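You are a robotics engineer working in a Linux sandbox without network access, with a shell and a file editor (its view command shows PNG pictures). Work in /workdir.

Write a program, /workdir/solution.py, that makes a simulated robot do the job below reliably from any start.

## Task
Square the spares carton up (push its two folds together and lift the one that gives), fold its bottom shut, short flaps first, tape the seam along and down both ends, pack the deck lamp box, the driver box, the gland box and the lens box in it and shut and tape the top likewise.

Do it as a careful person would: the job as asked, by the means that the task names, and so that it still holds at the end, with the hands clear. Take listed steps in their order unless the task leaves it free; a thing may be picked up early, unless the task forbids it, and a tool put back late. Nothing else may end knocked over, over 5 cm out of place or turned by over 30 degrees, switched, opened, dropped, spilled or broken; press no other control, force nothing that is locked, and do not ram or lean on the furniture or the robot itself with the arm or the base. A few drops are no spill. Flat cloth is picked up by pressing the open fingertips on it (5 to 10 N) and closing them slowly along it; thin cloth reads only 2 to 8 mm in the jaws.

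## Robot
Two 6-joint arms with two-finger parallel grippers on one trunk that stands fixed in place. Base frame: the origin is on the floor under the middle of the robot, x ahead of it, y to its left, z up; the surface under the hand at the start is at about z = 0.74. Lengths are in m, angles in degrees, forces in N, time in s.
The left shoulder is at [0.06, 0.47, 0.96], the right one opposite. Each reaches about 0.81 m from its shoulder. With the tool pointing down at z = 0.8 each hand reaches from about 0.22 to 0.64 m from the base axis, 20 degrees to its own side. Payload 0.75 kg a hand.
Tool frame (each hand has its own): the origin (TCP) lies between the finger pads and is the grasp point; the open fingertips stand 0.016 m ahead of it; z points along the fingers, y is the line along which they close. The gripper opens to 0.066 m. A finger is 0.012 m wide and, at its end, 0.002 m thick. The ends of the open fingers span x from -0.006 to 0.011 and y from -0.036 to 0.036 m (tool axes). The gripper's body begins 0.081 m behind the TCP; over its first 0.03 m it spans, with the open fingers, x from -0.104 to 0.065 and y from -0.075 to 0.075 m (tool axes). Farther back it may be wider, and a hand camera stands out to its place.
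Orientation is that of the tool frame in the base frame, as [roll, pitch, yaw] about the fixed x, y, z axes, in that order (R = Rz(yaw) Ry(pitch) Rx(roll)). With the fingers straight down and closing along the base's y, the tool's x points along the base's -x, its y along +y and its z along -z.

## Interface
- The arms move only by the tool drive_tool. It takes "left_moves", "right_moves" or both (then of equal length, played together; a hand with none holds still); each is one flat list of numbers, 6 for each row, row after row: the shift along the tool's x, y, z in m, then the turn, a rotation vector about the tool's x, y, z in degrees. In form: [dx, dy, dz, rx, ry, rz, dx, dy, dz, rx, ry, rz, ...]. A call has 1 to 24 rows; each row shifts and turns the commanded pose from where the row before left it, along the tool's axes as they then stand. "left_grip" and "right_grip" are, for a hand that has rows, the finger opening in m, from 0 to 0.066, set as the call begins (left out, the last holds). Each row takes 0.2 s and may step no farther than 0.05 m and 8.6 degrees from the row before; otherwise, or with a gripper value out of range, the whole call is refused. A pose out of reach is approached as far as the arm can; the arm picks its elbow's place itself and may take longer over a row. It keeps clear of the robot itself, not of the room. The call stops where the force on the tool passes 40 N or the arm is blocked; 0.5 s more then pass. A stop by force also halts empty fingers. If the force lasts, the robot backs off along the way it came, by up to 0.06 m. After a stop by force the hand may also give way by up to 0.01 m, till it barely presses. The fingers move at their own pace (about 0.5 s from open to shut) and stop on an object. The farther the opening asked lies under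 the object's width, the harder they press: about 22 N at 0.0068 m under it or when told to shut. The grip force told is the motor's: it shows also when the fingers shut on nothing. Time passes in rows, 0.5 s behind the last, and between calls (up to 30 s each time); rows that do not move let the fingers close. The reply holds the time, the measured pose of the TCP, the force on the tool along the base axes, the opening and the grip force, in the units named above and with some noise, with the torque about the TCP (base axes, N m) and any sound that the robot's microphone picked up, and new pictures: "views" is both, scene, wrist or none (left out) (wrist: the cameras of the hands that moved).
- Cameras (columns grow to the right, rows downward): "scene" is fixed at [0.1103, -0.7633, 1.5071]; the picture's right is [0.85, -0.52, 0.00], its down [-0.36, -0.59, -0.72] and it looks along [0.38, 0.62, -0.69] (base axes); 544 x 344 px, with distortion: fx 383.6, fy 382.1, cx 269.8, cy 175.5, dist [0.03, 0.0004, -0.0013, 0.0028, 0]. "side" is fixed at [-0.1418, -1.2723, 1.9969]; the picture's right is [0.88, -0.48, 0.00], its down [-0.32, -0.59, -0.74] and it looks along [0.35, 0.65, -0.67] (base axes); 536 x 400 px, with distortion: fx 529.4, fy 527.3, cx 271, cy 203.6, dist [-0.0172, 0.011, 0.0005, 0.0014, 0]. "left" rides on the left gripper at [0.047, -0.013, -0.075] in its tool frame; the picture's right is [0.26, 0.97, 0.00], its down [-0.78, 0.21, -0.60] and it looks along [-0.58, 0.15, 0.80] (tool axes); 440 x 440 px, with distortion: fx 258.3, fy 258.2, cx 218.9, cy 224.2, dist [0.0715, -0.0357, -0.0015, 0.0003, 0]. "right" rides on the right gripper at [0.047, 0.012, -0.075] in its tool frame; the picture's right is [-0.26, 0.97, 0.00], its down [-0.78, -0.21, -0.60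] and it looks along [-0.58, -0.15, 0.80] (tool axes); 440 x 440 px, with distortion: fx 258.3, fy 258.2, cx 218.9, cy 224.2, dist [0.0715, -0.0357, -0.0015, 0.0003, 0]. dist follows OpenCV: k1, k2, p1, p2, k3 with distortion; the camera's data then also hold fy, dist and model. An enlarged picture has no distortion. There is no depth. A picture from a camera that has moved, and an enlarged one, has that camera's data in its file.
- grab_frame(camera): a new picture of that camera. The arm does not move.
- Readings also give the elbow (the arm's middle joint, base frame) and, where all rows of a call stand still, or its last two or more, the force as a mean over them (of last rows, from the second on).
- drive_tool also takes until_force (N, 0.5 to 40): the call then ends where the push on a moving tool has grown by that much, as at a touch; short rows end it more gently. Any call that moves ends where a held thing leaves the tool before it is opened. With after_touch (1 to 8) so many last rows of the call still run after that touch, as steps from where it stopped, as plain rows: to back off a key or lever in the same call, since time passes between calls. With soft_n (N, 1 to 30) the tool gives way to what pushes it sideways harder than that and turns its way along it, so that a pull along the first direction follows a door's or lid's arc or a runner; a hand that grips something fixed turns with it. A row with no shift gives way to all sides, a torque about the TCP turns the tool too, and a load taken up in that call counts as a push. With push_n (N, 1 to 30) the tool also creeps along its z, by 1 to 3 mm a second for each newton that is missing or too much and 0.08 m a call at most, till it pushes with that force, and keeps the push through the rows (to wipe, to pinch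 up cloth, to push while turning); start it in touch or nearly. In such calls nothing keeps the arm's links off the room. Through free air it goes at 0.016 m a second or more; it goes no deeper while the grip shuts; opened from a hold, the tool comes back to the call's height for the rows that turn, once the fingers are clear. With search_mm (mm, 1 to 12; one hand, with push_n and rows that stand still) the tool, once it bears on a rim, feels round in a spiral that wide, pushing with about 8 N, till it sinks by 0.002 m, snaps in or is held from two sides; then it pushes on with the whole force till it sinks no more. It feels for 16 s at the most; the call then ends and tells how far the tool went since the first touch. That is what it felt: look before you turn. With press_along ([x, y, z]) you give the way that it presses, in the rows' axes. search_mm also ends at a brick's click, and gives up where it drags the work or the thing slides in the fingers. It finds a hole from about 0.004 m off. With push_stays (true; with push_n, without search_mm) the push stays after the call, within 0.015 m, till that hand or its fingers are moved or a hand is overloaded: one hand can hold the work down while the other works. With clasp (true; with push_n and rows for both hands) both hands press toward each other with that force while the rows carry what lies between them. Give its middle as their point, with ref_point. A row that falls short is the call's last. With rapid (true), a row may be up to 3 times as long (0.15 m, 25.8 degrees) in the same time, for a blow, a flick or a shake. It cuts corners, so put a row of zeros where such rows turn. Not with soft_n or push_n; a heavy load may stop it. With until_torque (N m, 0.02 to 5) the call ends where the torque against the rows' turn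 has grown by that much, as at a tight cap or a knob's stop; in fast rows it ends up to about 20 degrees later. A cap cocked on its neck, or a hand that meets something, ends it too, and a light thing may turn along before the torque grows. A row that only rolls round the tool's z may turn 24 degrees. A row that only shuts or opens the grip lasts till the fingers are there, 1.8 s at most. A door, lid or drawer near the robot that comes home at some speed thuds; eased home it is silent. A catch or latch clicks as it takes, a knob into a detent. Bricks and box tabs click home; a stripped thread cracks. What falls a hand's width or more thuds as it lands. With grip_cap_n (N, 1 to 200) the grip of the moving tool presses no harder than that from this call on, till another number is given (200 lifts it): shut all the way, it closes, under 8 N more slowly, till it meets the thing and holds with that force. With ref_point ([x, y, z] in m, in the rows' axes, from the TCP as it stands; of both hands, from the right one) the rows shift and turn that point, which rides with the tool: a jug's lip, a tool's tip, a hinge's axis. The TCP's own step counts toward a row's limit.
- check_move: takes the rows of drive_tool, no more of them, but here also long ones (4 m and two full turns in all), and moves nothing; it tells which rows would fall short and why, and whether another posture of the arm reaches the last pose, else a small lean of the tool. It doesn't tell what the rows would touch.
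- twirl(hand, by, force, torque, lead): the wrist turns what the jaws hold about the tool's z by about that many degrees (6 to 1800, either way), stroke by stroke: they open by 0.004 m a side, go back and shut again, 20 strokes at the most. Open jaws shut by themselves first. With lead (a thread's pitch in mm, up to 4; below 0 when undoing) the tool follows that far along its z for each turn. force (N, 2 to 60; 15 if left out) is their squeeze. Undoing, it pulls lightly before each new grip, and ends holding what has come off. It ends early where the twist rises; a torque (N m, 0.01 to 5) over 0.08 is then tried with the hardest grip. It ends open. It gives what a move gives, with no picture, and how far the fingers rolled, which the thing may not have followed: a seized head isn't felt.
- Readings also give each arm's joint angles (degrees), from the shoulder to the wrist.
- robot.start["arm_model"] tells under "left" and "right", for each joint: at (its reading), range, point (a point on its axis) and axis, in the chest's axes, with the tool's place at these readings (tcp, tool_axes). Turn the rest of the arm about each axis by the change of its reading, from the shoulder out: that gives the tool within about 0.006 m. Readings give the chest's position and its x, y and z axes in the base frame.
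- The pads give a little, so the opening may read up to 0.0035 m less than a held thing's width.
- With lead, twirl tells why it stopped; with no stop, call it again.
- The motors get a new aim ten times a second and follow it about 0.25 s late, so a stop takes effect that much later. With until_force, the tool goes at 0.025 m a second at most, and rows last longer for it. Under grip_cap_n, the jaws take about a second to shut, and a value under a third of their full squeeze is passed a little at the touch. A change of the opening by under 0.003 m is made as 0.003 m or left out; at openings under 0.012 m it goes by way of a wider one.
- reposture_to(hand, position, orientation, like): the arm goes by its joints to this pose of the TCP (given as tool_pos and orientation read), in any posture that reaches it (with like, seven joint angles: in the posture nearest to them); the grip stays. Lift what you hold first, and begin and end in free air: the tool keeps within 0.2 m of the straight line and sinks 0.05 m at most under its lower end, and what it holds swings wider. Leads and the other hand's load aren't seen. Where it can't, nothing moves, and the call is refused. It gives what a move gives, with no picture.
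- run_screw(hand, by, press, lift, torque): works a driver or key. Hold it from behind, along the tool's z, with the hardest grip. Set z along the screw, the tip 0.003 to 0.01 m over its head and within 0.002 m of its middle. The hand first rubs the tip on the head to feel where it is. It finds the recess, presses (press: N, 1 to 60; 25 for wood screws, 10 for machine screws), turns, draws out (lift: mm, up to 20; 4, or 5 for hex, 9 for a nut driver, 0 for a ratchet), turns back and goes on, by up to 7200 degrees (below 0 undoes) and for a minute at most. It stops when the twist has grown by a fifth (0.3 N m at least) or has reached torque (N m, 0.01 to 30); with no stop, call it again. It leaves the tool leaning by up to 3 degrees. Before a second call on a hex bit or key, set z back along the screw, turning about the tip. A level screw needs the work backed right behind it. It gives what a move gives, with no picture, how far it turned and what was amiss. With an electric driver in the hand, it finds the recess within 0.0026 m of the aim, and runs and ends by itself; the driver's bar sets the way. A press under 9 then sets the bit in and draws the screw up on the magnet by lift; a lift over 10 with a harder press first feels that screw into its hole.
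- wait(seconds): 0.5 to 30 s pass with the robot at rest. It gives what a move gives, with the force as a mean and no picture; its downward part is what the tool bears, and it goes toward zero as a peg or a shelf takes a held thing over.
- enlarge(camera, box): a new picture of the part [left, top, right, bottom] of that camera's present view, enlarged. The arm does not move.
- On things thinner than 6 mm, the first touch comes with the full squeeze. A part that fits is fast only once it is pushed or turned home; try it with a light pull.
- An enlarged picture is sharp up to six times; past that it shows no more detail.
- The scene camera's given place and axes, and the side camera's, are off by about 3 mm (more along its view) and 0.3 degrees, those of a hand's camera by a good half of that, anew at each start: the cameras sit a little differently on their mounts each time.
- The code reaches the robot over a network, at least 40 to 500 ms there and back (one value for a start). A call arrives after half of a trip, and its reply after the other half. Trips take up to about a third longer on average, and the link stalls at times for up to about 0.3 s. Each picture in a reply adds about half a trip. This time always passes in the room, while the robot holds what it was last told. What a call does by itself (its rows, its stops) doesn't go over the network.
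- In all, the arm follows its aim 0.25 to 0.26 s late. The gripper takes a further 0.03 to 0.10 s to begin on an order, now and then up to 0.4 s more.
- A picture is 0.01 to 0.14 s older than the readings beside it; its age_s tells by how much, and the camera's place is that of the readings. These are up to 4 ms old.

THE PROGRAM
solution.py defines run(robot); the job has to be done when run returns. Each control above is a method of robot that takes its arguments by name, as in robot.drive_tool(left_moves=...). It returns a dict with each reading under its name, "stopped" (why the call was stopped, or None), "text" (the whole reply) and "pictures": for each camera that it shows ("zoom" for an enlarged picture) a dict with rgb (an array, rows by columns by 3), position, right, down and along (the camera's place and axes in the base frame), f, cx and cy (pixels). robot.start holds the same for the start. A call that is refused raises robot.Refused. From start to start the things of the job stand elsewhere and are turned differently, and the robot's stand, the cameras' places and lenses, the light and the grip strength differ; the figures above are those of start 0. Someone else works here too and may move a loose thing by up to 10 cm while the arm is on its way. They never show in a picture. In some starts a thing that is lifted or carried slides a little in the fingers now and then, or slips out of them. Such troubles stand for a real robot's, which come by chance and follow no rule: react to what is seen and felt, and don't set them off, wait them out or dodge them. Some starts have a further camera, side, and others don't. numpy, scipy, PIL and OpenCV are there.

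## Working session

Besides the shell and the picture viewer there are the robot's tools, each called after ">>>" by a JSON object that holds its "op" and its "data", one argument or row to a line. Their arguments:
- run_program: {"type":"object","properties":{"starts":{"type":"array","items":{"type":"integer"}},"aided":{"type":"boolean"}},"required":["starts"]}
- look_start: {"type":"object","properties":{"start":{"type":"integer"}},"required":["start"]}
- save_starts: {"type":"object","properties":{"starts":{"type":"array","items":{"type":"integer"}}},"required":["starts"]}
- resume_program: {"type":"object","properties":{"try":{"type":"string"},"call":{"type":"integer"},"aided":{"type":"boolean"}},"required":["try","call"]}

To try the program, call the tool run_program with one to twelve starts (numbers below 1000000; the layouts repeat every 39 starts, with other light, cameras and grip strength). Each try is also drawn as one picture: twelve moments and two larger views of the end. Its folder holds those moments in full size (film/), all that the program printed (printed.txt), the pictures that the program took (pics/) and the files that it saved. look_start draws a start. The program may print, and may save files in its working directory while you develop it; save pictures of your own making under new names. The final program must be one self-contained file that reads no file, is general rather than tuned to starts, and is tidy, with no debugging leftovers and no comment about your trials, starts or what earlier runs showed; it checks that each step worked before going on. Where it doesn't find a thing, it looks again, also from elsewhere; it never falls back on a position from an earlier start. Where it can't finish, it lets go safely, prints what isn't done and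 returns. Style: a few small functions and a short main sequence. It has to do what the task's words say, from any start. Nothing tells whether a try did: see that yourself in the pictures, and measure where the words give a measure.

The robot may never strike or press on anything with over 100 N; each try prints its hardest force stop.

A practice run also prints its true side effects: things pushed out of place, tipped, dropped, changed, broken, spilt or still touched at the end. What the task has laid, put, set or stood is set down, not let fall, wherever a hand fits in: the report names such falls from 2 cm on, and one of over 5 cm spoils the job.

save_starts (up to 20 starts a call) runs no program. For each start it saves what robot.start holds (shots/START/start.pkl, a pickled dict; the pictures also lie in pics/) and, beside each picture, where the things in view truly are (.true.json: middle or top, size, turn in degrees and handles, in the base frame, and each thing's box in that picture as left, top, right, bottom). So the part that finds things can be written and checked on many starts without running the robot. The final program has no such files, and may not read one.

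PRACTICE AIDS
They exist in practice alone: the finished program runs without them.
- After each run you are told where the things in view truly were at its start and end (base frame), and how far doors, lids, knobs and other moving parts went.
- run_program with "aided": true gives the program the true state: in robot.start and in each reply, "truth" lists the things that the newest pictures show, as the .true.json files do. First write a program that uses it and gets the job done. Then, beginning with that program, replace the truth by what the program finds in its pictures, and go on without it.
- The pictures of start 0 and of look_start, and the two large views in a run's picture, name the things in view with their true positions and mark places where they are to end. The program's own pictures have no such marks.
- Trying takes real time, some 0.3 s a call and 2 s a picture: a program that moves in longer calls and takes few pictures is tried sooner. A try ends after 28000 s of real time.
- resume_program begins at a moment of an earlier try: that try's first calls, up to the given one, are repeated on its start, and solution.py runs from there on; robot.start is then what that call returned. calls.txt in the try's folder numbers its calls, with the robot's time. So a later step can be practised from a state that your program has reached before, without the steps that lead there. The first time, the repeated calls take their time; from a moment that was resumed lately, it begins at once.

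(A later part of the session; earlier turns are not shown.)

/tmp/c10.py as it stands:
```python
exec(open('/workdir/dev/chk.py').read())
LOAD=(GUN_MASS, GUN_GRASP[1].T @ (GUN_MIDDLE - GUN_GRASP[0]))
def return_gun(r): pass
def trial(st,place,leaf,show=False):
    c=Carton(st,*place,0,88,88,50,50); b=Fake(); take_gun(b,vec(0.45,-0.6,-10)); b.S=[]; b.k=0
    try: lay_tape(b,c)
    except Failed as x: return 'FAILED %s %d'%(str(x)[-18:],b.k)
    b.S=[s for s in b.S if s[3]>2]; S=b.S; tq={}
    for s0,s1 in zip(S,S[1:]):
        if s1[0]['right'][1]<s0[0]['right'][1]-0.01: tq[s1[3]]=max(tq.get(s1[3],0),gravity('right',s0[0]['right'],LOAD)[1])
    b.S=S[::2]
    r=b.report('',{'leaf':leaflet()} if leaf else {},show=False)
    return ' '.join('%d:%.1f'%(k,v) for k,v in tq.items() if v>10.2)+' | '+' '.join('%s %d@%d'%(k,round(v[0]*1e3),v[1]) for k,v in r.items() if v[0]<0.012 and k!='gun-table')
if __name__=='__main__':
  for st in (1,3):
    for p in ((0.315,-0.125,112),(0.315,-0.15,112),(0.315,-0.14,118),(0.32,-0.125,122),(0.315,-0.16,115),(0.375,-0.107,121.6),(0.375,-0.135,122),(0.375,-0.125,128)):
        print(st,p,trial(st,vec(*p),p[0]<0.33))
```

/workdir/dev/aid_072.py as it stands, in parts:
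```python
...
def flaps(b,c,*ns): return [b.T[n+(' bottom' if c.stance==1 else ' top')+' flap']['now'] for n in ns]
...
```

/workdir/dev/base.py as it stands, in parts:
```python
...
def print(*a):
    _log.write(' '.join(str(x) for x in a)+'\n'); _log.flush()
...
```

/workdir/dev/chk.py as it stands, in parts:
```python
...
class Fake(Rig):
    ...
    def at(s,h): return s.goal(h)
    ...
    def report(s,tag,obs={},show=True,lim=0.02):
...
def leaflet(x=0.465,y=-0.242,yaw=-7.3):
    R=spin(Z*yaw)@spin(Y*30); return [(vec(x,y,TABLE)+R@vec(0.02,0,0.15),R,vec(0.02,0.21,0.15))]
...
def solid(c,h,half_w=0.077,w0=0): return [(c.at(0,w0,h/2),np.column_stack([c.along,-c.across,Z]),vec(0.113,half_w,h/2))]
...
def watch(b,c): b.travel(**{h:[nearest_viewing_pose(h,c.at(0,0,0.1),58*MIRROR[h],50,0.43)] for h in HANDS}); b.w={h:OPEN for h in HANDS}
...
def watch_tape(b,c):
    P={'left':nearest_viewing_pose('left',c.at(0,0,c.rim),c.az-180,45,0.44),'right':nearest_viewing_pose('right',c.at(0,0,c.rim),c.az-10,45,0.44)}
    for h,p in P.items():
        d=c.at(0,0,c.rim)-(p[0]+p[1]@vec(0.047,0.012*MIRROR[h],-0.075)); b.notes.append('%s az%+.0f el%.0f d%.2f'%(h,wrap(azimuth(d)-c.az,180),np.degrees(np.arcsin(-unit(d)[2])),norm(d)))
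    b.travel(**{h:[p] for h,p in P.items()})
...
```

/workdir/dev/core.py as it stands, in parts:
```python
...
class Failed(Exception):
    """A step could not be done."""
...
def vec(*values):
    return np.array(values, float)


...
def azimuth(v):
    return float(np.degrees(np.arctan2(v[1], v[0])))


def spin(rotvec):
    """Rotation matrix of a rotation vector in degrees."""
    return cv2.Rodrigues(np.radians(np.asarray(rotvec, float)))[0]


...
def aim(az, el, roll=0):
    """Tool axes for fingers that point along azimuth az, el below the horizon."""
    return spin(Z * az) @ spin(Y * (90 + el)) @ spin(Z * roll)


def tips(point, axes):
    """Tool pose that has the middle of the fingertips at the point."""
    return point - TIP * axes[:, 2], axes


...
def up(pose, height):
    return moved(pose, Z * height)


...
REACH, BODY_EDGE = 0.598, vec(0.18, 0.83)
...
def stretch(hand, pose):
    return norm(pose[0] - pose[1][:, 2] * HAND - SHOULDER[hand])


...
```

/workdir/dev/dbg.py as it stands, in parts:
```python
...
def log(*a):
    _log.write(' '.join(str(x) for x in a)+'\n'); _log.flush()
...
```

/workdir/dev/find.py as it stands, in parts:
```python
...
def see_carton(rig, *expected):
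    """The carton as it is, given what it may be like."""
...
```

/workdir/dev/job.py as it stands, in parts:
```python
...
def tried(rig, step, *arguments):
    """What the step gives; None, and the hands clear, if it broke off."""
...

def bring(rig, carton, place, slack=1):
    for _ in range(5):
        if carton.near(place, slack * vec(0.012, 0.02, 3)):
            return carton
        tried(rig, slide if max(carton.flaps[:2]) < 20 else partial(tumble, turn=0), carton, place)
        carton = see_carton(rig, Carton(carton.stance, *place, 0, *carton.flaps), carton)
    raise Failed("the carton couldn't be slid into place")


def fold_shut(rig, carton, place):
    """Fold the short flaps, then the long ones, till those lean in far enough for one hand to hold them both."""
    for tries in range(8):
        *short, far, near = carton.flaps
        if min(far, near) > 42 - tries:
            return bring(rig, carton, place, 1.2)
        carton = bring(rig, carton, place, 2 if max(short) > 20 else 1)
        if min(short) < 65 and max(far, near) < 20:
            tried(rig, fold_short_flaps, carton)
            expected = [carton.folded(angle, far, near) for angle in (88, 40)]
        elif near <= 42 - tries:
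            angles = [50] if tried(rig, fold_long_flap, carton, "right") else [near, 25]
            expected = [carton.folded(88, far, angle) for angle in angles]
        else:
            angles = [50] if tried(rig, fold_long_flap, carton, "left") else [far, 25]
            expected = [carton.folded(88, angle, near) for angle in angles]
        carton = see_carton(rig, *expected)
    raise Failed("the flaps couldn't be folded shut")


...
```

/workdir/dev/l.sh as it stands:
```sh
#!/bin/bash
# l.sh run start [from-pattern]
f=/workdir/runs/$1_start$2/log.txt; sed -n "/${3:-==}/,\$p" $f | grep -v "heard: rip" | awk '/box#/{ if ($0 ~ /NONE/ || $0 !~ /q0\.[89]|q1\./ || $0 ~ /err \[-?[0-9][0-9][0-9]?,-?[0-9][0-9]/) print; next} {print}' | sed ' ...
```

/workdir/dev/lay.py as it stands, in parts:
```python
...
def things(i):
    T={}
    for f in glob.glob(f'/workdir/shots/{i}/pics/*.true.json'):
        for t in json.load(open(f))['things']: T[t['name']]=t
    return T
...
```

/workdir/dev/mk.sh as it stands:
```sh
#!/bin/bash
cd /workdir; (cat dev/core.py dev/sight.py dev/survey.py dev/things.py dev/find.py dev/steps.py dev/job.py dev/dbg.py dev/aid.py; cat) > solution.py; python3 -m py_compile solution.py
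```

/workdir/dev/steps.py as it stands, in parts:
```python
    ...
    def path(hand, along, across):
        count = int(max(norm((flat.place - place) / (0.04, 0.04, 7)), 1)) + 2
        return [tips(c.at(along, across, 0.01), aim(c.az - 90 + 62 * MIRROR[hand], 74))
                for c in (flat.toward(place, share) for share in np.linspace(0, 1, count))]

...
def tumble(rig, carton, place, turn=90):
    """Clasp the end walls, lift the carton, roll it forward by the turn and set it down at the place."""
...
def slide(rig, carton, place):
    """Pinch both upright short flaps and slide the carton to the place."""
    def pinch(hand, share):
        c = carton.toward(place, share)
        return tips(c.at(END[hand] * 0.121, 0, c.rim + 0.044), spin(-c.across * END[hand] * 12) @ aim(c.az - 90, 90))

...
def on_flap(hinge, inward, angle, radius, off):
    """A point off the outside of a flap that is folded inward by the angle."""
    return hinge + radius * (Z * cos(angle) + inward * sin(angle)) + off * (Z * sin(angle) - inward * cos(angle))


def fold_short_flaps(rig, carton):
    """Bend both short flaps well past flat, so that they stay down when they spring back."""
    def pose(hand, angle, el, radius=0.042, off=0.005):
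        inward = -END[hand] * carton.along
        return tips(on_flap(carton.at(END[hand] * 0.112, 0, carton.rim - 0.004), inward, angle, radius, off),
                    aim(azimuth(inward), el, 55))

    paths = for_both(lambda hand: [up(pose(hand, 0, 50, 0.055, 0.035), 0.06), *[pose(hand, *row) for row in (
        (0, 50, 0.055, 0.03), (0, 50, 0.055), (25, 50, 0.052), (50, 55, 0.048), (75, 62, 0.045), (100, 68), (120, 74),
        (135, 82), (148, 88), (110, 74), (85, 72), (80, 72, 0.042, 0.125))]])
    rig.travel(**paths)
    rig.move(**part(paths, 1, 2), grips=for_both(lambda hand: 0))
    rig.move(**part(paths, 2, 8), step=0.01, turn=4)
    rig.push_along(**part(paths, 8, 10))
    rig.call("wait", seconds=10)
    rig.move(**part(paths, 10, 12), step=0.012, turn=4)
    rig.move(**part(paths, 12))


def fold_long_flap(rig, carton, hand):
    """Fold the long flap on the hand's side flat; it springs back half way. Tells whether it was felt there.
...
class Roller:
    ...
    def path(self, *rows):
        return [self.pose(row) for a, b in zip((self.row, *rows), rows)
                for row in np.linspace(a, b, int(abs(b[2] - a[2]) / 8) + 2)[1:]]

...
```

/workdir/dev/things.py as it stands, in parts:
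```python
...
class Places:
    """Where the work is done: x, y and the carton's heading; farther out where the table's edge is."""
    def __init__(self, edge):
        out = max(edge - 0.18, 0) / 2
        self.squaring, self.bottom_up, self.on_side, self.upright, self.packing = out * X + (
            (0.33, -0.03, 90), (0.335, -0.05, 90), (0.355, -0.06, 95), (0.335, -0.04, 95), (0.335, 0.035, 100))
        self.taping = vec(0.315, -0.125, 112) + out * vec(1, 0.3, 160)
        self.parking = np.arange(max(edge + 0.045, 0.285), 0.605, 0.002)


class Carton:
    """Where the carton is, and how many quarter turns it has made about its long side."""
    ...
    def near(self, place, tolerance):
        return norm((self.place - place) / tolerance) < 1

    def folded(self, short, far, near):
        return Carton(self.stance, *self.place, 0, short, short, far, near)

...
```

```bash
cd /workdir; dev/l.sh 090 171 "== fold_shut" | tail -42; grep -h -A1 -B2 "carry" runs/08[2-9]*/log.txt runs/090*/log.txt | grep -v "^--" | cut -c1-110 | head -80
```

```text
  carton#347 3 [403,-38] 95.2 [ 7  3 -1  1] q0.75 err [0,-2] -0.5 | bbf 90 fbf 90 lbf 90 rbf 90 rw 88
== bring after call 347 t 616.5
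 >#347 t616 slide
  carton#356 3 [396,34] 98.9 [ 4  4  0 -6] q0.91 err [1,-3] -0.9 | bbf 90 fbf 90 lbf 90 rbf 90 rw 88
== pack_boxes after call 356 t 632.0
  box#359 deck  [425,288] 175 q0.70 err [1,3] -6 t0
 >#359 t637 pack deck lamp box
  carton#374 3 [396,34] 98.9 [ 3  4 -1 -6] q0.92 err [1,-4] -0.9 | bbf 90 fbf 90 lbf 90 rbf 90 rw 88
  box#377 driv  [553,288] 87 q0.68 err [3,3] -4 t0
 >#377 t671 pack driver box
  carton#393 3 [396,34] 98.9 [ 2  4 -1 -6] q0.91 err [1,-4] -0.9 | bbf 90 fbf 90 lbf 90 rbf 90 rw 88
 >#396 t701 pack gland box
  carton#412 3 [396,34] 99.0 [ 2  4 -1  2] q0.92 err [1,-4] -0.8 | bbf 90 fbf 90 lbf 90 rbf 90 rw 88
 >#415 t737 pack lens box
  carton#429 3 [396,34] 98.9 [ 3  4 -1  2] q0.93 err [1,-4] -0.8 | bbf 90 fbf 90 lbf 90 rbf 90 rw 88
  inside#432 4 [0.079 0.018 0.052 0.041]
== <lambda> after call 432 t 764.5
    deck [21,-43,27] -1 5
    driv [-85,33,22] 1 0
    glan [26,37,22] -3 5
    lens [-30,29,20] -1 8
== bring after call 432 t 764.5
 >#432 t764 slide
  carton#441 3 [380,-105] 119.6 [4 6 0 1] q0.78 err [1,-4] -1.3 | bbf 90 fbf 90 lbf 90 rbf 90 rw 88
== fold_shut after call 441 t 781.2
 >#441 t781 fold_short_flaps
  carton#454 3 [382,-106] 119.8 [88 88 -2 -1] q0.88 err [3,-5] -1.3 | bbf 90 fbf 90 lbf 90 ltf 90 rbf 90 rtf 87 rw 88
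 >#454 t813 fold_long_flap right
  carton#476 3 [381,-104] 119.5 [88 88 -1 54] q0.96 err [2,-5] -1.1 | bbf 90 btf 53 fbf 90 lbf 90 ltf 90 rbf 90 rtf 89 rw 88
 >#476 t854 fold_long_flap left
  carton#503 3 [383,-101] 118.1 [88 88 52 55] q0.93 err [1,-3] -1.3 | bbf 90 btf 53 fbf 90 ftf 51 lbf 90 ltf 90 rbf 90 rtf 89 rw 88
 >#503 t897 carry
  carton#513 3 [389,-103] 118.3 [88 88 52 55] q0.94 err [1,-3] -1.2 | bbf 90 btf 52 fbf 90 ftf 51 lbf 90 ltf 90 rbf 90 rtf 89 rw 88
 >#513 t912 carry
  carton#523 3 [396,-98] 118.3 [88 88 51 55] q0.93 err [1,-3] -1.0 | bbf 90 btf 52 fbf 90 ftf 51 lbf 90 ltf 90 rbf 90 rtf 89 rw 88
 >#523 t928 carry
  carton#533 3 [391,-104] 115.5 [88 88 51 55] q0.95 err [0,-3] -1.1 | bbf 90 btf 52 fbf 90 ftf 51 lbf 90 ltf 90 rbf 90 rtf 89 rw 88
 >#533 t945 carry
  carton#543 3 [386,-106] 115.2 [88 88 51 56] q0.94 err [1,-3] -1.0 | bbf 90 btf 52 fbf 90 ftf 51 lbf 90 ltf 90 rbf 90 rtf 89 rw 88
 >#543 t961 carry
  carton#553 3 [386,-107] 114.9 [88 88 52 55] q0.95 err [1,-3] -1.3 | bbf 90 btf 52 fbf 90 ftf 51 lbf 90 ltf 90 rbf 90 rtf 89 rw 88
s fold_shut bring <run_path>.Failed: the carton couldn't be slid into place 
  CLEAR a move was cut short (stopped in row 2 (right hand): the force on the tool passed its limit at 41 N (t
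  carton#401 3 [330,-103] 116.5 [85 85 -2 42] q0.85 err [0,5] -0.1 | bbf 90 fbf 90 lbf 90 ltf 76 rbf 90 rtf 84
 >#401 t739 carry
  carton#411 3 [325,-125] 105.9 [85 85 -2  3] q0.93 err [3,3] 0.9 | bbf 90 fbf 90 lbf 90 ltf 76 rbf 90 rtf 84 
 >#411 t754 carry
  carton#421 3 [326,-126] 105.1 [85 85 -2  2] q0.95 err [3,3] 0.9 | bbf 90 fbf 90 lbf 90 ltf 76 rbf 90 rtf 84 
 >#421 t770 carry
  carton#431 3 [326,-127] 105.1 [85 85 -2  2] q0.96 err [3,3] 0.9 | bbf 90 fbf 90 lbf 90 ltf 76 rbf 90 rtf 84 
 >#431 t785 carry
  carton#441 3 [327,-126] 105.3 [85 85 -2  2] q0.94 err [3,3] 1.0 | bbf 90 fbf 90 lbf 90 ltf 76 rbf 90 rtf 84 
 >#441 t801 carry
  carton#451 3 [328,-126] 105.0 [85 85 -2  2] q0.95 err [3,3] 0.8 | bbf 90 fbf 90 lbf 90 ltf 76 rbf 90 rtf 84 
 >#184 t298 fold_long_flaps
  carton#205 1 [284,-146] 106.7 [85 85  0 29] q0.86 err [0,-5] -1.4 | fbf 28 lbf 86 rbf 84 rw 89
 >#205 t332 carry
  carton#215 1 [277,-136] 102.0 [85 85 -1 28] q0.91 err [0,-5] -1.4 | fbf 28 lbf 86 rbf 83 rw 89
 >#215 t346 carry
  carton#225 1 [278,-135] 102.4 [85 85 -1 28] q0.89 err [0,-5] -1.3 | fbf 28 lbf 86 rbf 83 rw 89
 >#225 t360 carry
  carton#235 1 [279,-135] 102.5 [85 85 -1 28] q0.91 err [-1,-5] -1.3 | fbf 28 lbf 86 rbf 83 rw 89
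 >#235 t375 carry
  carton#245 1 [280,-135] 102.4 [85 85 -1 28] q0.91 err [0,-5] -1.3 | fbf 28 lbf 86 rbf 83 rw 89
 >#245 t389 carry
  carton#255 1 [279,-135] 102.8 [85 85 -1 28] q0.88 err [0,-5] -1.2 | fbf 28 lbf 86 rbf 83 rw 89
 >#179 t328 fold_long_flaps
  carton#201 1 [343,-137] 121.7 [85 85  7 23] q0.77 err [2,3] 0.4 | bbf 8 fbf 24 lbf 88 rbf 85 rw 88
 >#201 t365 carry
  carton#211 1 [363,-119] 115.6 [85 85  7 23] q0.81 err [2,3] 0.5 | bbf 8 fbf 24 lbf 88 rbf 85 rw 88
 >#211 t382 carry
  carton#221 1 [362,-114] 116.5 [85 85  6 23] q0.84 err [2,3] 0.5 | bbf 8 fbf 24 lbf 88 rbf 85 rw 88
 >#221 t400 carry
  carton#231 1 [365,-117] 115.9 [85 85  7 24] q0.79 err [2,4] 0.5 | bbf 8 fbf 24 lbf 88 rbf 85 rw 88
 >#231 t416 carry
  carton#241 1 [363,-113] 116.3 [85 85  6 23] q0.84 err [3,3] 0.6 | bbf 8 fbf 24 lbf 88 rbf 85 rw 88
 >#241 t434 carry
  carton#251 1 [365,-113] 116.7 [85 85  6 23] q0.80 err [3,3] 0.7 | bbf 8 fbf 24 lbf 88 rbf 85 rw 88
  CLEAR a move was cut short (stopped in row 2 (right hand): the force on the tool passed its limit at 42 N (t
  carton#387 3 [338,-100] 118.8 [85 85 -1  0] q0.92 err [1,3] 0.2 | bbf 90 fbf 90 lbf 90 ltf 76 rbf 90 rtf 88 
 >#387 t770 carry
  carton#397 3 [333,-120] 106.5 [85 85 -1  1] q0.92 err [2,4] 0.6 | bbf 90 fbf 90 lbf 90 ltf 76 rbf 90 rtf 88 
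 >#397 t788 carry
  carton#407 3 [333,-121] 104.8 [85 85 -1  1] q0.94 err [2,4] 0.6 | bbf 90 fbf 90 lbf 90 ltf 76 rbf 90 rtf 87 
 >#407 t805 carry
  carton#417 3 [332,-121] 104.9 [85 85 -2  2] q0.93 err [1,4] 0.4 | bbf 90 fbf 90 lbf 90 ltf 76 rbf 90 rtf 87 
 >#417 t822 carry
  carton#427 3 [334,-121] 104.9 [85 85 -1  1] q0.93 err [2,4] 0.4 | bbf 90 fbf 90 lbf 90 ltf 76 rbf 90 rtf 87 
 >#427 t838 carry
  carton#437 3 [334,-120] 105.0 [85 85 -2  1] q0.95 err [2,4] 0.3 | bbf 90 fbf 90 lbf 90 ltf 76 rbf 90 rtf 87 
  CLEAR a move was cut short (stopped in row 2 (right hand): the force on the tool passed its limit at 40 N (t
  carton#453 3 [333,-105] 115.6 [85 85 -1  1] q0.92 err [0,2] 0.4 | bbf 90 fbf 90 lbf 90 ltf 76 rbf 90 rtf 88 
 >#453 t850 carry
  carton#463 3 [329,-121] 105.8 [85 85 -1  2] q0.93 err [0,2] 0.5 | bbf 90 fbf 90 lbf 90 ltf 76 rbf 90 rtf 88 
 >#463 t865 carry
  carton#473 3 [329,-122] 104.9 [85 85 -1  2] q0.94 err [0,2] 0.4 | bbf 90 fbf 90 lbf 90 ltf 76 rbf 90 rtf 87 
 >#473 t880 carry
  carton#483 3 [330,-122] 105.0 [85 85 -1  2] q0.94 err [0,2] 0.4 | bbf 90 fbf 90 lbf 90 ltf 76 rbf 90 rtf 87 
 >#483 t895 carry
  carton#493 3 [331,-122] 104.9 [85 85 -1  2] q0.93 err [0,2] 0.3 | bbf 90 fbf 90 lbf 90 ltf 76 rbf 90 rtf 87 
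 >#493 t911 carry
  carton#503 3 [332,-121] 104.8 [85 85 -1  2] q0.92 err [0,3] 0.3 | bbf 90 fbf 90 lbf 90 ltf 76 rbf 90 rtf 87 
  CLEAR a move was cut short (stopped in row 1 (right hand): the force on the tool passed its limit at 40 N (t
  carton#422 3 [336,-112] 116.4 [85 85  0  9] q0.91 err [4,-1] -0.1 | bbf 90 btf 6 fbf 90 lbf 90 ltf 77 rbf 90
 >#422 t791 carry
  carton#432 3 [323,-122] 105.1 [85 85 -1  7] q0.94 err [2,1] 0.1 | bbf 90 btf 6 fbf 90 lbf 90 ltf 77 rbf 90 r
 >#432 t807 carry
  carton#442 3 [326,-122] 104.6 [85 85 -1  7] q0.92 err [3,0] -0.1 | bbf 90 btf 6 fbf 90 lbf 90 ltf 77 rbf 90 
 >#442 t823 carry
  carton#452 3 [326,-123] 104.3 [85 85 -1  7] q0.94 err [3,0] 0.1 | bbf 90 btf 6 fbf 90 lbf 90 ltf 76 rbf 90 r
 >#452 t839 carry
  carton#462 3 [328,-121] 104.7 [85 85 -1  7] q0.93 err [4,1] -0.0 | bbf 90 btf 6 fbf 90 lbf 90 ltf 76 rbf 90 
 >#462 t855 carry
  carton#472 3 [329,-120] 104.5 [85 85 -1  7] q0.92 err [3,1] -0.2 | bbf 90 btf 6 fbf 90 lbf 90 ltf 76 rbf 90 
#227 L[259,92,1090] e[0,0,0] F[-1,1,0] R[258,-305,1091] e[-1,-1,1] F[1,1,-2]  | bbf 53 fbf 48 lbf 92 rbf 93 rw
  carton#229 1 [384,-103] 128.5 [87 85 52 52] q0.92 err [2,5] 0.1 | bbf 53 fbf 48 lbf 92 rbf 93 rw 87
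 >#229 t412 carry
#230 L[253,61,1000] e[0,-1,0] F[2,-4,0] R[510,-267,1003] e[0,-1,1] F[-6,-2,-3]  | bbf 53 fbf 48 lbf 92 rbf 93 
#237 L[248,92,1090] e[0,0,-1] F[1,-2,0] R[247,-306,1090] e[-1,-1,0] F[3,2,1]  | bbf 53 fbf 48 lbf 92 rbf 93 rw
  carton#239 1 [376,-110] 115.5 [87 86 49 48] q0.86 err [3,3] 0.5 | bbf 53 fbf 48 lbf 92 rbf 93 rw 87
 >#239 t429 carry
#240 L[285,78,1000] e[-1,-2,0] F[3,-5,0] R[462,-297,1003] e[-2,-1,0] F[-6,-2,-2]  | bbf 53 fbf 48 lbf 92 rbf 9
```

```bash
cd /workdir; python3 - <<'E'
import re,glob
for f in sorted(glob.glob('runs/089*/log.txt')+glob.glob('runs/090*/log.txt')):
    L=open(f).read().split('\n'); last=None; step=None; edge=None
    for l in L:
        m=re.match(r'\s+edge (\S+)',l)
        if m: edge=float(m.group(1))
        m=re.match(r' >#\d+ t\d+ (.*)',l)
        if m: step=m.group(1)
        m=re.match(r'\s+carton#\d+ (\d) \[(\S+),(\S+)\] (\S+) ',l)
        if m:
            p=[float(x) for x in m.groups()]
            if step and ('fold' in step or 'slide' in step or 'return' in step or 'lay' in step) and last: print(f[5:17],edge,step[:20].ljust(20),int(p[0]),p[1:],[round(a-b,1) for a,b in zip(p[1:],last[1:])] if 'slide' not in step else '')
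            last=p; step=None
E
```

```text
090_start171 0.3 slide                1 [375.0, -103.0, 120.4] 
090_start171 0.3 fold_short_flaps     1 [377.0, -106.0, 120.6] [2.0, -3.0, 0.2]
090_start171 0.3 fold_long_flap right 1 [380.0, -102.0, 117.6] [3.0, 4.0, -3.0]
090_start171 0.3 fold_long_flap left  1 [381.0, -100.0, 117.7] [1.0, 2.0, 0.1]
090_start171 0.3 lay_tape             1 [385.0, -106.0, 123.9] [0.0, -1.0, 0.0]
090_start171 0.3 slide                3 [396.0, 34.0, 98.9] 
090_start171 0.3 slide                3 [380.0, -105.0, 119.6] 
090_start171 0.3 fold_short_flaps     3 [382.0, -106.0, 119.8] [2.0, -1.0, 0.2]
090_start171 0.3 fold_long_flap right 3 [381.0, -104.0, 119.5] [-1.0, 2.0, -0.3]
090_start171 0.3 fold_long_flap left  3 [383.0, -101.0, 118.1] [2.0, 3.0, -1.4]
090_start174 0.168 slide                1 [323.0, -130.0, 115.2] 
090_start174 0.168 slide                1 [314.0, -122.0, 112.8] 
090_start174 0.168 fold_short_flaps     1 [314.0, -123.0, 112.9] [0.0, -1.0, 0.1]
090_start174 0.168 fold_long_flap right 1 [320.0, -116.0, 110.7] [6.0, 7.0, -2.2]
090_start174 0.168 fold_long_flap left  1 [320.0, -117.0, 110.5] [0.0, -1.0, -0.2]
090_start174 0.168 fold_long_flap right 1 [320.0, -117.0, 110.6] [0.0, 0.0, 0.1]
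090_start174 0.168 lay_tape             1 [318.0, -111.0, 110.7] [-2.0, 6.0, 0.1]
090_start174 0.168 lay_tape             1 [322.0, -122.0, 113.8] [4.0, -11.0, 3.1]
090_start174 0.168 lay_tape             1 [323.0, -124.0, 114.3] [1.0, -2.0, 0.5]
090_start174 0.168 slide                3 [335.0, 33.0, 99.3] 
090_start174 0.168 slide                3 [318.0, -124.0, 111.5] 
090_start174 0.168 fold_short_flaps     3 [321.0, -124.0, 111.4] [3.0, 0.0, -0.1]
090_start174 0.168 fold_long_flap right 3 [324.0, -123.0, 112.4] [3.0, 1.0, 1.0]
090_start174 0.168 fold_long_flap left  3 [323.0, -123.0, 112.6] [-1.0, 0.0, 0.2]
090_start174 0.168 lay_tape             3 [320.0, -108.0, 111.3] [-3.0, 15.0, -1.3]
090_start188 0.3 slide                1 [375.0, -108.0, 120.5] 
090_start188 0.3 fold_short_flaps     1 [377.0, -112.0, 120.2] [2.0, -4.0, -0.3]
090_start188 0.3 fold_long_flap right 1 [375.0, -111.0, 122.9] [-2.0, 1.0, 2.7]
090_start188 0.3 fold_long_flap left  1 [372.0, -106.0, 125.9] [-3.0, 5.0, 3.0]
090_start188 0.3 lay_tape             1 [368.0, -105.0, 123.5] [-5.0, 7.0, -0.1]
090_start188 0.3 slide                3 [393.0, 36.0, 99.0] 
090_start188 0.3 slide                3 [377.0, -106.0, 120.3] 
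090_start188 0.3 fold_short_flaps     3 [380.0, -110.0, 120.4] [3.0, -4.0, 0.1]
090_start188 0.3 fold_long_flap right 3 [380.0, -107.0, 122.0] [0.0, 3.0, 1.6]
090_start188 0.3 fold_long_flap left  3 [378.0, -107.0, 122.1] [-2.0, 0.0, 0.1]
090_start188 0.3 lay_tape             3 [376.0, -108.0, 122.6] [-2.0, -1.0, 0.5]
090_start190 0.204 slide                1 [322.0, -122.0, 115.5] 
090_start190 0.204 fold_short_flaps     1 [324.0, -126.0, 115.9] [2.0, -4.0, 0.4]
090_start190 0.204 fold_long_flap right 1 [327.0, -120.0, 113.8] [3.0, 6.0, -2.1]
090_start190 0.204 fold_long_flap left  1 [329.0, -119.0, 113.0] [2.0, 1.0, -0.8]
090_start190 0.204 lay_tape             1 [334.0, -137.0, 115.8] [5.0, -18.0, 2.8]
090_start190 0.204 lay_tape             1 [333.0, -133.0, 115.7] [-1.0, 4.0, -0.1]
090_start190 0.204 slide                3 [344.0, 35.0, 98.8] 
090_start190 0.204 slide                3 [329.0, -124.0, 112.4] 
090_start190 0.204 fold_short_flaps     3 [332.0, -127.0, 112.5] [3.0, -3.0, 0.1]
090_start190 0.204 fold_long_flap right 3 [335.0, -126.0, 112.3] [3.0, 1.0, -0.2]
090_start190 0.204 fold_long_flap left  3 [335.0, -123.0, 112.8] [0.0, 3.0, 0.5]
090_start190 0.204 lay_tape             3 [336.0, -123.0, 112.7] [1.0, 0.0, -0.1]
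```

```bash
cd /workdir/dev; cat > /tmp/c11.py <<'E'
exec(open('/tmp/c10.py').read().split("if __name__")[0])
import sys
base=eval(sys.argv[1])
for st in (1,3):
    for d in ((0,0,0),(0.019,0,0),(-0.019,0,0),(0,0.03,0),(0,-0.03,0),(0,0,4.8),(0,0,-4.8),(-0.013,0,-3.4),(0.013,0,-3.4),(-0.013,0,3.4),(0.013,0,3.4),(0,-0.02,3.4),(0,-0.02,-3.4),(-0.013,-0.02,0)):
        print(st,d,trial(st,vec(*base)+d,base[0]<0.33).replace('Rhand-platform 6@23',''),flush=True)
E
python3 /tmp/c11.py "(0.315,-0.15,113)" > /tmp/o1 2>&1 & python3 /tmp/c11.py "(0.375,-0.133,123.5)" > /tmp/o2; wait; cat /tmp/o1 /tmp/o2
```

```text
1 (0, 0, 0) 23:10.4 | l reach 10@19
1 (0.019, 0, 0) 23:10.5 | gun-leaf 11@8 Lhand/gun 12@24
1 (-0.019, 0, 0) 23:10.4 | 
1 (0, 0.03, 0) 23:11.0 24:10.5 25:10.4 26:10.3 30:10.6 | 
1 (0, -0.03, 0)  | Lhand/gun 9@23
1 (0, 0, 4.8)  | 
1 (0, 0, -4.8) 23:10.7 24:10.2 30:10.3 | l reach 10@20 Lhand/gun 11@25 Larm/gun 6@30
1 (-0.013, 0, -3.4) 23:10.6 | r joint 12@13 Larm/gun 10@30
1 (0.013, 0, -3.4) 23:10.7 30:10.3 | Lhand/gun 9@23 Larm/gun 6@30
1 (-0.013, 0, 3.4)  | 
1 (0.013, 0, 3.4)  | gun-leaf 6@9
1 (0, -0.02, 3.4)  | l reach 9@19
1 (0, -0.02, -3.4) 23:10.2 | Lhand/gun 5@24 Larm/gun 12@30
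1 (-0.013, -0.02, 0)  | 
3 (0, 0, 0) 23:10.6 | l joint 4@20 l reach 11@19 r joint 4@13  gun-leaf 0@9
3 (0.019, 0, 0) 23:10.6 30:10.2 | l joint 6@21 r joint 8@13 Rtip-leaf 8@9  gun-leaf -17@9
3 (-0.019, 0, 0) 23:10.5 | l joint 8@20 r joint 0@13  gun-platform -6@30
3 (0, 0.03, 0) 23:11.1 24:10.7 25:10.6 26:10.5 27:10.4 28:10.3 30:10.7 | l joint 11@21 r joint 5@14  gun-platform 11@30 gun-leaf 0@8
3 (0, -0.03, 0)  | l joint 6@20 r joint 4@14  gun-platform 11@30 gun-leaf -3@8 Lhand/gun 11@25
3 (0, 0, 4.8) 23:10.2 | l joint 10@20 r joint 10@13 Rtip-leaf 5@9  gun-platform -8@30 gun-leaf -18@9
3 (0, 0, -4.8) 23:10.9 24:10.4 25:10.3 30:10.5 | l joint 7@21 r joint -2@13 Rhand-platform 3@14 Lhand/gun 12@24 Larm/gun 11@30
3 (-0.013, 0, -3.4) 23:10.8 24:10.3 30:10.4 | l joint 6@21 r joint -3@13 Rhand-platform -3@14 gun-platform 12@30
3 (0.013, 0, -3.4) 23:10.8 24:10.4 25:10.3 30:10.4 | l joint 6@21 r joint 3@13 Rhand-platform 7@23 gun-leaf 1@9 Lhand/gun 11@25 Larm/gun 7@30
3 (-0.013, 0, 3.4) 23:10.3 | l joint 11@20 r joint 5@13 Rhand-platform 6@25 gun-platform -15@30 gun-leaf -2@9
3 (0.013, 0, 3.4) 23:10.4 | l joint 6@20 r joint 11@13 Rtip-leaf 0@9  gun-platform 11@30 gun-leaf -20@9
3 (0, -0.02, 3.4)  | l joint 4@21 l reach 11@20 r joint 8@14 Rtip-leaf 6@8  gun-platform 0@30 gun-leaf -18@8
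3 (0, -0.02, -3.4) 23:10.4 | l joint 6@21 r joint 0@14  gun-leaf 8@8 Lhand/gun 9@23
3 (-0.013, -0.02, 0)  | l joint 5@20 r joint 1@14 Rhand-platform 6@26 gun-platform 0@30 gun-leaf 6@8
1 (0, 0, 0)  | 
1 (0.019, 0, 0) 23:10.2 | l reach 10@20
1 (-0.019, 0, 0)  | 
1 (0, 0.03, 0) 23:10.7 24:10.3 25:10.2 30:10.3 | 
1 (0, -0.03, 0)  | l reach 10@19
1 (0, 0, 4.8)  | 
1 (0, 0, -4.8) 23:10.5 | 
1 (-0.013, 0, -3.4) 23:10.4 | l reach 10@19
1 (0.013, 0, -3.4) 23:10.5 | Lhand/gun 11@25
1 (-0.013, 0, 3.4)  | 
1 (0.013, 0, 3.4)  | 
1 (0, -0.02, 3.4)  | 
1 (0, -0.02, -3.4)  | Lhand/gun 12@24
1 (-0.013, -0.02, 0)  | l reach 11@20
3 (0, 0, 0) 23:10.3 | l joint 8@20 
3 (0.019, 0, 0) 23:10.4 | l joint 7@21 Rhand-platform 11@23
3 (-0.019, 0, 0) 23:10.2 | l joint 12@20 
3 (0, 0.03, 0) 23:10.9 24:10.5 25:10.4 26:10.3 27:10.2 30:10.5 | 
3 (0, -0.03, 0)  | l joint 4@20 l reach 11@19 
3 (0, 0, 4.8)  | 
3 (0, 0, -4.8) 23:10.7 24:10.3 30:10.3 | l joint 5@21 Rhand-platform 9@23
3 (-0.013, 0, -3.4) 23:10.5 | l joint 7@20 
3 (0.013, 0, -3.4) 23:10.6 24:10.2 30:10.2 | l joint 6@21
3 (-0.013, 0, 3.4)  |  gun-platform 10@30
3 (0.013, 0, 3.4)  | l joint 9@20 
3 (0, -0.02, 3.4)  | l joint 8@20 
3 (0, -0.02, -3.4) 23:10.2 | l joint 5@21 Rhand-platform 9@23
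3 (-0.013, -0.02, 0)  | l joint 7@20 
```

```bash
cd /workdir; cat dev/lay.py; python3 - <<'E'
import sys; sys.path.insert(0,'dev')
from lay import things
for s in range(39):
    try: T=things(s)
    except Exception as e: print(s,e); continue
    for k,t in T.items():
        if 'leaf' in k or 'sheet' in k: print(s,k,t['centre'],t['size'],t['yaw'],t.get('tilt'))
E
ls runs | grep -E "start(18|26|57|65|96|104|135|143|174|182)$"
```

```text
import json,glob,numpy as np,cv2,pickle
def things(i):
    T={}
    for f in glob.glob(f'/workdir/shots/{i}/pics/*.true.json'):
        for t in json.load(open(f))['things']: T[t['name']]=t
    return T
if __name__=='__main__':
    names=set()
    ims=[]
    for i in range(39):
        T=things(i); names|=set(T)
        S=230; im=np.full((int(.95*S),int(1.35*S*0.66/0.66)-60,3),255,np.uint8)
        def px(x,y): return (int((0.38-y)*200),int((1.0-x)*200))
        im=np.full((200,240,3),255,np.uint8)
        def rect(c,sx,sy,yaw,col):
            a=np.radians(yaw); e=np.array([np.cos(a),np.sin(a)]); f=np.array([-e[1],e[0]])
            P=[np.array(c[:2])+e*sx/2*s+f*sy/2*t for s,t in((1,1),(1,-1),(-1,-1),(-1,1))]
            cv2.polylines(im,[np.array([px(*p) for p in P])],True,col,1)
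        for n,t in T.items():
            if n=='spares carton':
                a=np.radians(t['yaw']); c=np.array(t['centre'][:2])+0.075*np.array([np.cos(a),np.sin(a)])
                rect(c,0.37,0.25,t['yaw'],(0,100,200)); rect(t['centre'],0.22,0.25,t['yaw'],(0,100,200))
            elif 'size' in t and 'centre' in t: rect(t['centre'],t['size'][0],t['size'][1],t['yaw'],(0,0,255) if 'gun' in n else (200,0,0) if 'box' in n else (0,150,0))
        for y in(.47,-.47): cv2.circle(im,px(0.06,y),4,(0,0,0),-1)
        cv2.circle(im,px(0.4,0),1,(0,0,0),-1)
        cv2.putText(im,str(i),(2,12),0,0.45,(0,0,0),1); cv2.rectangle(im,(0,0),(239,199),(128,128,128))
        ims.append(im)
    ims+= [ims[0]*0]*3
    cv2.imwrite('/workdir/pics/t.png',np.vstack([np.hstack(ims[i:i+7]) for i in range(0,42,7)]))
    print(names)
3 leaflet [0.693, -0.161, 0.873] [0.42, 0.193, 0.265] -84.0 0
5 leaflet [0.736, -0.423, 0.873] [0.42, 0.193, 0.265] -100.0 0
9 leaflet [0.682, -0.334, 0.873] [0.42, 0.193, 0.265] -85.0 0
17 leaflet [0.659, -0.187, 0.873] [0.42, 0.193, 0.265] -83.0 0
18 leaflet [0.593, -0.267, 0.873] [0.42, 0.193, 0.265] -92.0 0
19 leaflet [0.733, -0.345, 0.873] [0.42, 0.193, 0.265] -85.0 0
23 leaflet [0.681, -0.211, 0.873] [0.42, 0.193, 0.265] -98.0 0
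26 leaflet [0.56, -0.253, 0.873] [0.42, 0.193, 0.265] -97.0 0
31 leaflet [0.678, -0.326, 0.873] [0.42, 0.193, 0.265] -90.0 0
37 leaflet [0.634, -0.205, 0.873] [0.42, 0.193, 0.265] -92.0 0
38 leaflet [0.714, -0.35, 0.873] [0.42, 0.193, 0.265] -90.0 0
073_start26
074_start26
075_start26
076_start26
081_start18
081_start26
082_start135
090_start174
091_start174
```

```bash
cd /workdir/dev; cp job.py job_090.py; cp steps.py steps_090.py
python3 - <<'E'
import re
s=open('things.py').read()
s=s.replace("vec(0.315, -0.125, 112) + out * vec(1, 0.3, 160)","vec(0.315, -0.15, 113) + out * vec(1, 0.28, 175)")
open('things.py','w').write(s)
s=open('job.py').read()
a=s.index('def bring'); b=s.index('def fold_shut')
s=s[:a]+'''def bring(rig, carton, place, slack=1):
    """Slide the carton to the place, or carry it once a flap is down; each try aims off by what the last one missed."""
    goal, close = place, vec(0.012, 0.02, 3)
    for tries in range(6):
        if carton.near(place, (slack + tries / 6) * close):
            return carton
        tried(rig, slide if max(carton.flaps[:2]) < 20 else partial(tumble, turn=0), carton, goal)
        carton = see_carton(rig, Carton(carton.stance, *goal, 0, *carton.flaps), carton)
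        goal = place + np.clip(goal - carton.place, -1.5 * close, 1.5 * close)
    raise Failed("the carton couldn't be slid into place")


'''+s[b:]
s=s.replace("return bring(rig, carton, place, 1.2)","return bring(rig, carton, place, 1.6)")
open('job.py','w').write(s)
E
cat > /tmp/c12.py <<'E'
exec(open('/workdir/dev/chk.py').read())
def rep(tag,b,obs={},skip=1):
    b.S=[s for s in b.S if s[3]>skip]
    r=b.report('',obs,show=False); o={k:(round(v[0]*1e3),v[1]) for k,v in r.items() if v[0]<0.012 and 'tip-c' not in k}
    print(tag,o)
for e in (0.17,0.25,0.3):
  P=Places(e); leaf={'leaf':leaflet()} if e<0.19 else {}
  for st in (1,3):
   for d in ((0,0,0),(-0.012,-0.02,3),(0.012,-0.02,-3)):
    c=Carton(st,*P.taping+d); b=Fake()
    try:
        watch(b,c); rep('%s %d %s watch'%(e,st,d),b,leaf,0)
        c0=Carton(st,*(P.bottom_up if st==1 else P.packing)); watch(b,c0); b.S=[]; b.k=0; slide(b,c0,c.place); rep('    slide',b,leaf)
        watch(b,c); b.S=[]; b.k=0; fold_short_flaps(b,c); rep('    short',b,leaf)
        for h,cc in (('right',c.folded(88,0,0)),('left',c.folded(88,0,50))):
            watch(b,c); b.S=[]; b.k=0; fold_long_flap(b,cc,h); rep('    long '+h,b,{'c':solid(c,c.rim),**leaf})
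        watch(b,c); b.S=[]; b.k=0; tumble(b,c,P.taping,0); rep('    carry',b,leaf)
        watch(b,c); b.S=[]; b.k=0; watch_tape(b,c); print('    ',b.notes[:2]); rep('    wt',b,leaf)
        if st==1: watch(b,c); b.S=[]; b.k=0; tumble(b,c,P.on_side); rep('    tumble',b,leaf)
    except Failed as x: print('FAILED',x)
E
python3 /tmp/c12.py | grep -v "{}$"
```

```text
    short {'l reach': (5, 5)}
    long left {'l joint': (9, 3)}
     ['left az+0 el45 d0.44', 'right az-10 el45 d0.44']
    tumble {'Lhand-platform': (8, 3)}
    slide {'l reach': (7, 6)}
FAILED a place is out of the left arm's reach
FAILED a place is out of the left arm's reach
     ['left az+0 el45 d0.44', 'right az-10 el45 d0.44']
    short {'l joint': (8, 5), 'l reach': (3, 5)}
     ['left az+0 el45 d0.44', 'right az-10 el45 d0.44']
FAILED a place is out of the left arm's reach
FAILED a place is out of the left arm's reach
    slide {'l reach': (2, 6)}
FAILED a place is out of the left arm's reach
FAILED a place is out of the left arm's reach
    short {'l joint': (12, 5), 'l reach': (12, 5)}
     ['left az+0 el45 d0.44', 'right az-10 el45 d0.44']
FAILED a place is out of the left arm's reach
FAILED a place is out of the left arm's reach
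    slide {'l reach': (10, 6)}
FAILED a place is out of the left arm's reach
FAILED a place is out of the left arm's reach
FAILED a place is out of the left arm's reach
    short {'l joint': (10, 5), 'l reach': (7, 5)}
     ['left az+0 el45 d0.44', 'right az-10 el45 d0.44']
FAILED a place is out of the left arm's reach
FAILED a place is out of the left arm's reach
```

```bash
cd /workdir/dev; cat > /tmp/c13.py <<'E'
exec(open('/tmp/c10.py').read().split("if __name__")[0])
import sys
def short_reach(c,top=88):
    inward=-c.along
    p=tips(on_flap(c.at(0.112,0,c.rim-0.004),inward,148,0.042,0.005),aim(azimuth(inward),top,55))
    return round((REACH-stretch('left',p))*1e3)
def slide_reach(c,t=12):
    p=up(tips(c.at(0.121,0,c.rim+0.044),spin(-c.across*t)@aim(c.az-90,90)),0.07)
    return round((REACH-stretch('left',p))*1e3)
for base in eval(sys.argv[1]):
    c=Carton(1,*base)
    print(base,'short',short_reach(c),short_reach(c,80),'slide',slide_reach(c),slide_reach(c,18))
    for st in (1,3): print('     ',st,trial(st,vec(*base),True).replace('Rhand-platform 6@23',''),flush=True)
E
python3 /tmp/c13.py "[(0.315,-0.125,112),(0.315,-0.14,115),(0.315,-0.15,113),(0.33,-0.13,119),(0.33,-0.12,122),(0.345,-0.12,123)]" > /tmp/o1 2>&1 & python3 /tmp/c13.py "[(0.375,-0.107,121.6),(0.375,-0.105,130),(0.375,-0.115,128),(0.36,-0.11,127),(0.36,-0.12,125)]" > /tmp/o2; wait; cat /tmp/o1 /tmp/o2; sed -n 1,30p body.py
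```

```text
(0.315, -0.125, 112) short 27 57 slide 40 62
      1 23:11.0 24:10.5 25:10.4 26:10.2 30:10.6 | Larm/gun 12@30
      3 23:11.1 24:10.6 25:10.5 26:10.4 27:10.3 28:10.2 30:10.7 | l joint 9@21 r joint 4@14 Rhand-platform 6@24 gun-leaf 3@8
(0.315, -0.14, 115) short 14 44 slide 28 50
      1 23:10.5 | 
      3 23:10.6 30:10.2 | l joint 9@20 r joint 7@13  gun-platform 5@30 gun-leaf -7@9
(0.315, -0.15, 113) short 5 35 slide 20 42
      1 23:10.4 | l reach 10@19
      3 23:10.6 | l joint 4@20 l reach 11@19 r joint 4@13  gun-leaf 0@9
(0.33, -0.13, 119) short 17 46 slide 30 52
      1 23:10.4 | Rtip-leaf 9@8 gun-leaf -6@8
      3 23:10.6 | Rtip-leaf -10@9  gun-platform 5@30 gun-leaf -20@8
(0.33, -0.12, 122) short 25 54 slide 37 59
      1 23:10.4 | Rtip-leaf -2@8 gun-leaf -15@8
      3 23:10.5 | Rtip-leaf -20@8 Rhand-platform 6@28 Rhand-leaf 0@8 gun-platform -5@30 gun-leaf -20@8
(0.345, -0.12, 123) short 19 48 slide 32 53
      1 23:10.3 | Rtip-leaf -19@8 Rhand-leaf 6@8 gun-leaf -20@8
      3 23:10.5 | Rtip-leaf -20@12  Rhand-leaf -17@8 gun-platform 3@30 gun-leaf -20@14
(0.375, -0.107, 121.6) short 17 47 slide 31 53
      1 23:10.8 24:10.4 25:10.3 30:10.4 | Rtip-leaf -20@9 Rhand-leaf -9@9 gun-leaf -20@13
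      3 23:11.0 24:10.5 25:10.5 26:10.4 27:10.3 28:10.2 30:10.6 | l joint 11@21 Rtip-leaf -20@10 Rhand-platform 7@23 Rhand-leaf -20@9 gun-leaf -20@8
(0.375, -0.105, 130) short 17 46 slide 29 50
      1  | Rtip-leaf -20@11 Rhand-leaf -20@9 gun-leaf -20@8
      3 23:10.3 | Rtip-leaf -20@8  Rhand-leaf -20@8 gun-platform 9@30 gun-leaf -20@8
(0.375, -0.115, 128) short 9 38 slide 22 44
      1  | Rtip-leaf -20@12 Rhand-leaf -20@8 gun-leaf -20@10
      3 23:10.3 | Rtip-leaf -20@14  Rhand-leaf -20@14 gun-leaf -20@14
(0.36, -0.11, 127) short 20 50 slide 32 54
      1 23:10.2 | Rtip-leaf -20@9 Rhand-leaf -20@9 gun-leaf -20@11
      3 23:10.4 | Rtip-leaf -20@14 Rhand-platform 6@26 Rhand-leaf -20@11 gun-platform 7@30 gun-leaf -20@9
(0.36, -0.12, 125) short 12 42 slide 26 47
      1  | Rtip-leaf -20@10 Rhand-leaf -16@8 gun-leaf -20@12
      3 23:10.4 | Rtip-leaf -20@8  Rhand-leaf -20@10 gun-leaf -20@8
# offline collision shapes (tool frame boxes: xlo,xhi,ylo,yhi,zlo,zhi)
def hand_boxes(w=0.066):
    B=[(-0.017,0.022,-0.076,0.076,-0.10,-0.076),(0.04,0.064,-0.024,0.024,-0.096,-0.072),(0.02,0.045,-0.012,0.012,-0.105,-0.092),
       (-0.11,-0.062,-0.022,0.022,-0.135,-0.098),(-0.07,-0.02,-0.018,0.018,-0.14,-0.115),(-0.032,0.032,-0.033,0.033,-0.17,-0.10),(-0.034,0.034,-0.04,0.04,-0.235,-0.17)]
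    for s in (1,-1):
        for z0,z1,x0,x1,th in ((0.0,0.016,-0.006,0.011,0.005),(-0.025,0.0,-0.013,0.02,0.012),(-0.076,-0.025,-0.024,0.031,0.026)):
            B.append((x0,x1,*sorted((s*w/2,s*(w/2+th))),z0,z1))
    return B
def box_points(b,n=0.006):
    g=[np.linspace(b[2*i],b[2*i+1],int((b[2*i+1]-b[2*i])/n)+2) for i in range(3)]
    P=np.stack(np.meshgrid(*g,indexing='ij'),-1); m=np.ones(P.shape[:3],bool); m[1:-1,1:-1,1:-1]=False
    return P[m]
def hand_points(w=0.066,n=0.006): return np.vstack([box_points(b,n) for b in hand_boxes(w)])
def draw_boxes(im,view,pose,B,col=(0,255,0)):
    for b in B:
        C=np.array([[b[i],b[2+j],b[4+k]] for i in (0,1) for j in (0,1) for k in (0,1)])@pose[1].T+pose[0]
        u,v=view.pixels(C)
        for i in range(8):
            for d in (1,2,4):
                if not i&d: cv2.line(im,(int(u[i]),int(v[i])),(int(u[i+d]),int(v[i+d])),col,1,cv2.LINE_AA)
def load_pic(f):
    d=json.load(open(f+'.json')); im=cv2.imread(f+'.png'); d['rgb']=im[:,:,::-1]; return View(d),im
```

>>> {"op": "look_start", "data": {
  "start": 26
}}

```text
t: 0.0
left_tool_pos: [0.2881, 0.0343, 1.0464]
left_orientation: [179.2, -0.5, 179.9]
left_ft_force: [0.3, 0.4, 0.1]
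left_ft_torque: [0.0, -0.03, 0.01]
left_width: 0.066
left_gripper_force: 0.0
left_joint angles: [62.3, 29.5, 0.0, 50.0, 0.1, 101.4, 62.2]
left_elbow: [0.1532, 0.293, 1.192]
right_tool_pos: [0.3693, -0.276, 1.0089]
right_orientation: [-179.6, -0.4, -180.0]
right_ft_force: [0.6, 0.4, -0.1]
right_ft_torque: [0.02, 0.01, 0.01]
right_width: 0.066
right_gripper_force: 0.1
right_joint angles: [32.1, 2.2, 0.0, 97.1, -0.1, 81.3, 32.1]
right_elbow: [0.1201, -0.4322, 1.257]
chest position: [-0.0001, -0.0002, 0.9598]
chest axes: [[1.0, -0.0002, 0.0], [0.0002, 1.0, 0.0], [0.0, 0.0, 1.0]]
pictures: runs/092_start26/pics/000_scene.png, runs/092_start26/pics/000_right.png, runs/092_start26/pics/000_left.png, runs/092_start26/pics/000_side.png
```

View /workdir/runs/092_start26/pics/000_side.png

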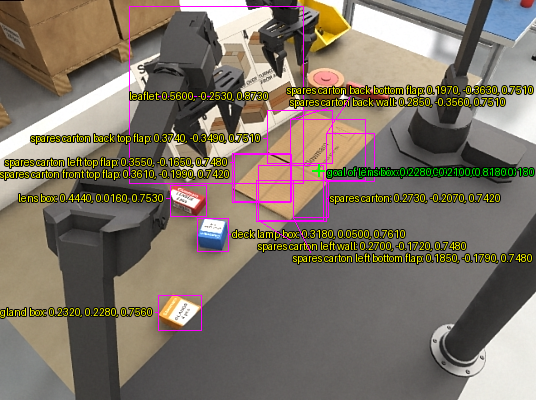

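```bash
cd /workdir/dev; sed -i 's/vec(0.315, -0.15, 113) + out \* vec(1, 0.28, 175)/vec(0.315, -0.146, 113) + out * vec(1, 0.55, 265)/' things.py
sed -i 's/(135, 82), (148, 88), (110, 74)/(135, 79), (148, 83), (110, 74)/; s/spin(-c.across \* END\[hand\] \* 12)/spin(-c.across * END[hand] * 15)/' steps.py; python3 /tmp/c12.py | grep -v "{}$" | grep -v "left az"
```

```text
    long left {'l joint': (9, 3)}
    tumble {'Lhand-platform': (8, 3)}
    short {'l reach': (1, 7)}
    long right {'l joint': (9, 2)}
    long left {'l joint': (12, 2)}
    tumble {'Lhand-platform': (-6, 3), 'r joint': (11, 2)}
FAILED a place is out of the left arm's reach
    long right {'l joint': (12, 3), 'l reach': (7, 2)}
    long left {'l reach': (9, 2)}
    tumble {'Lhand-platform': (7, 3), 'r joint': (8, 3)}
    short {'l reach': (2, 7)}
    long right {'l joint': (9, 2)}
    long left {'l joint': (12, 2)}
    tumble {'Lhand-platform': (-5, 3), 'r joint': (5, 3)}
FAILED a place is out of the left arm's reach
    long left {'l joint': (8, 2)}
    tumble {'Lhand-platform': (8, 3), 'r joint': (2, 3)}
    short {'l reach': (1, 7)}
    long right {'l joint': (9, 2)}
    tumble {'Lhand-platform': (-3, 3), 'r joint': (-1, 3)}
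FAILED a place is out of the left arm's reach
```

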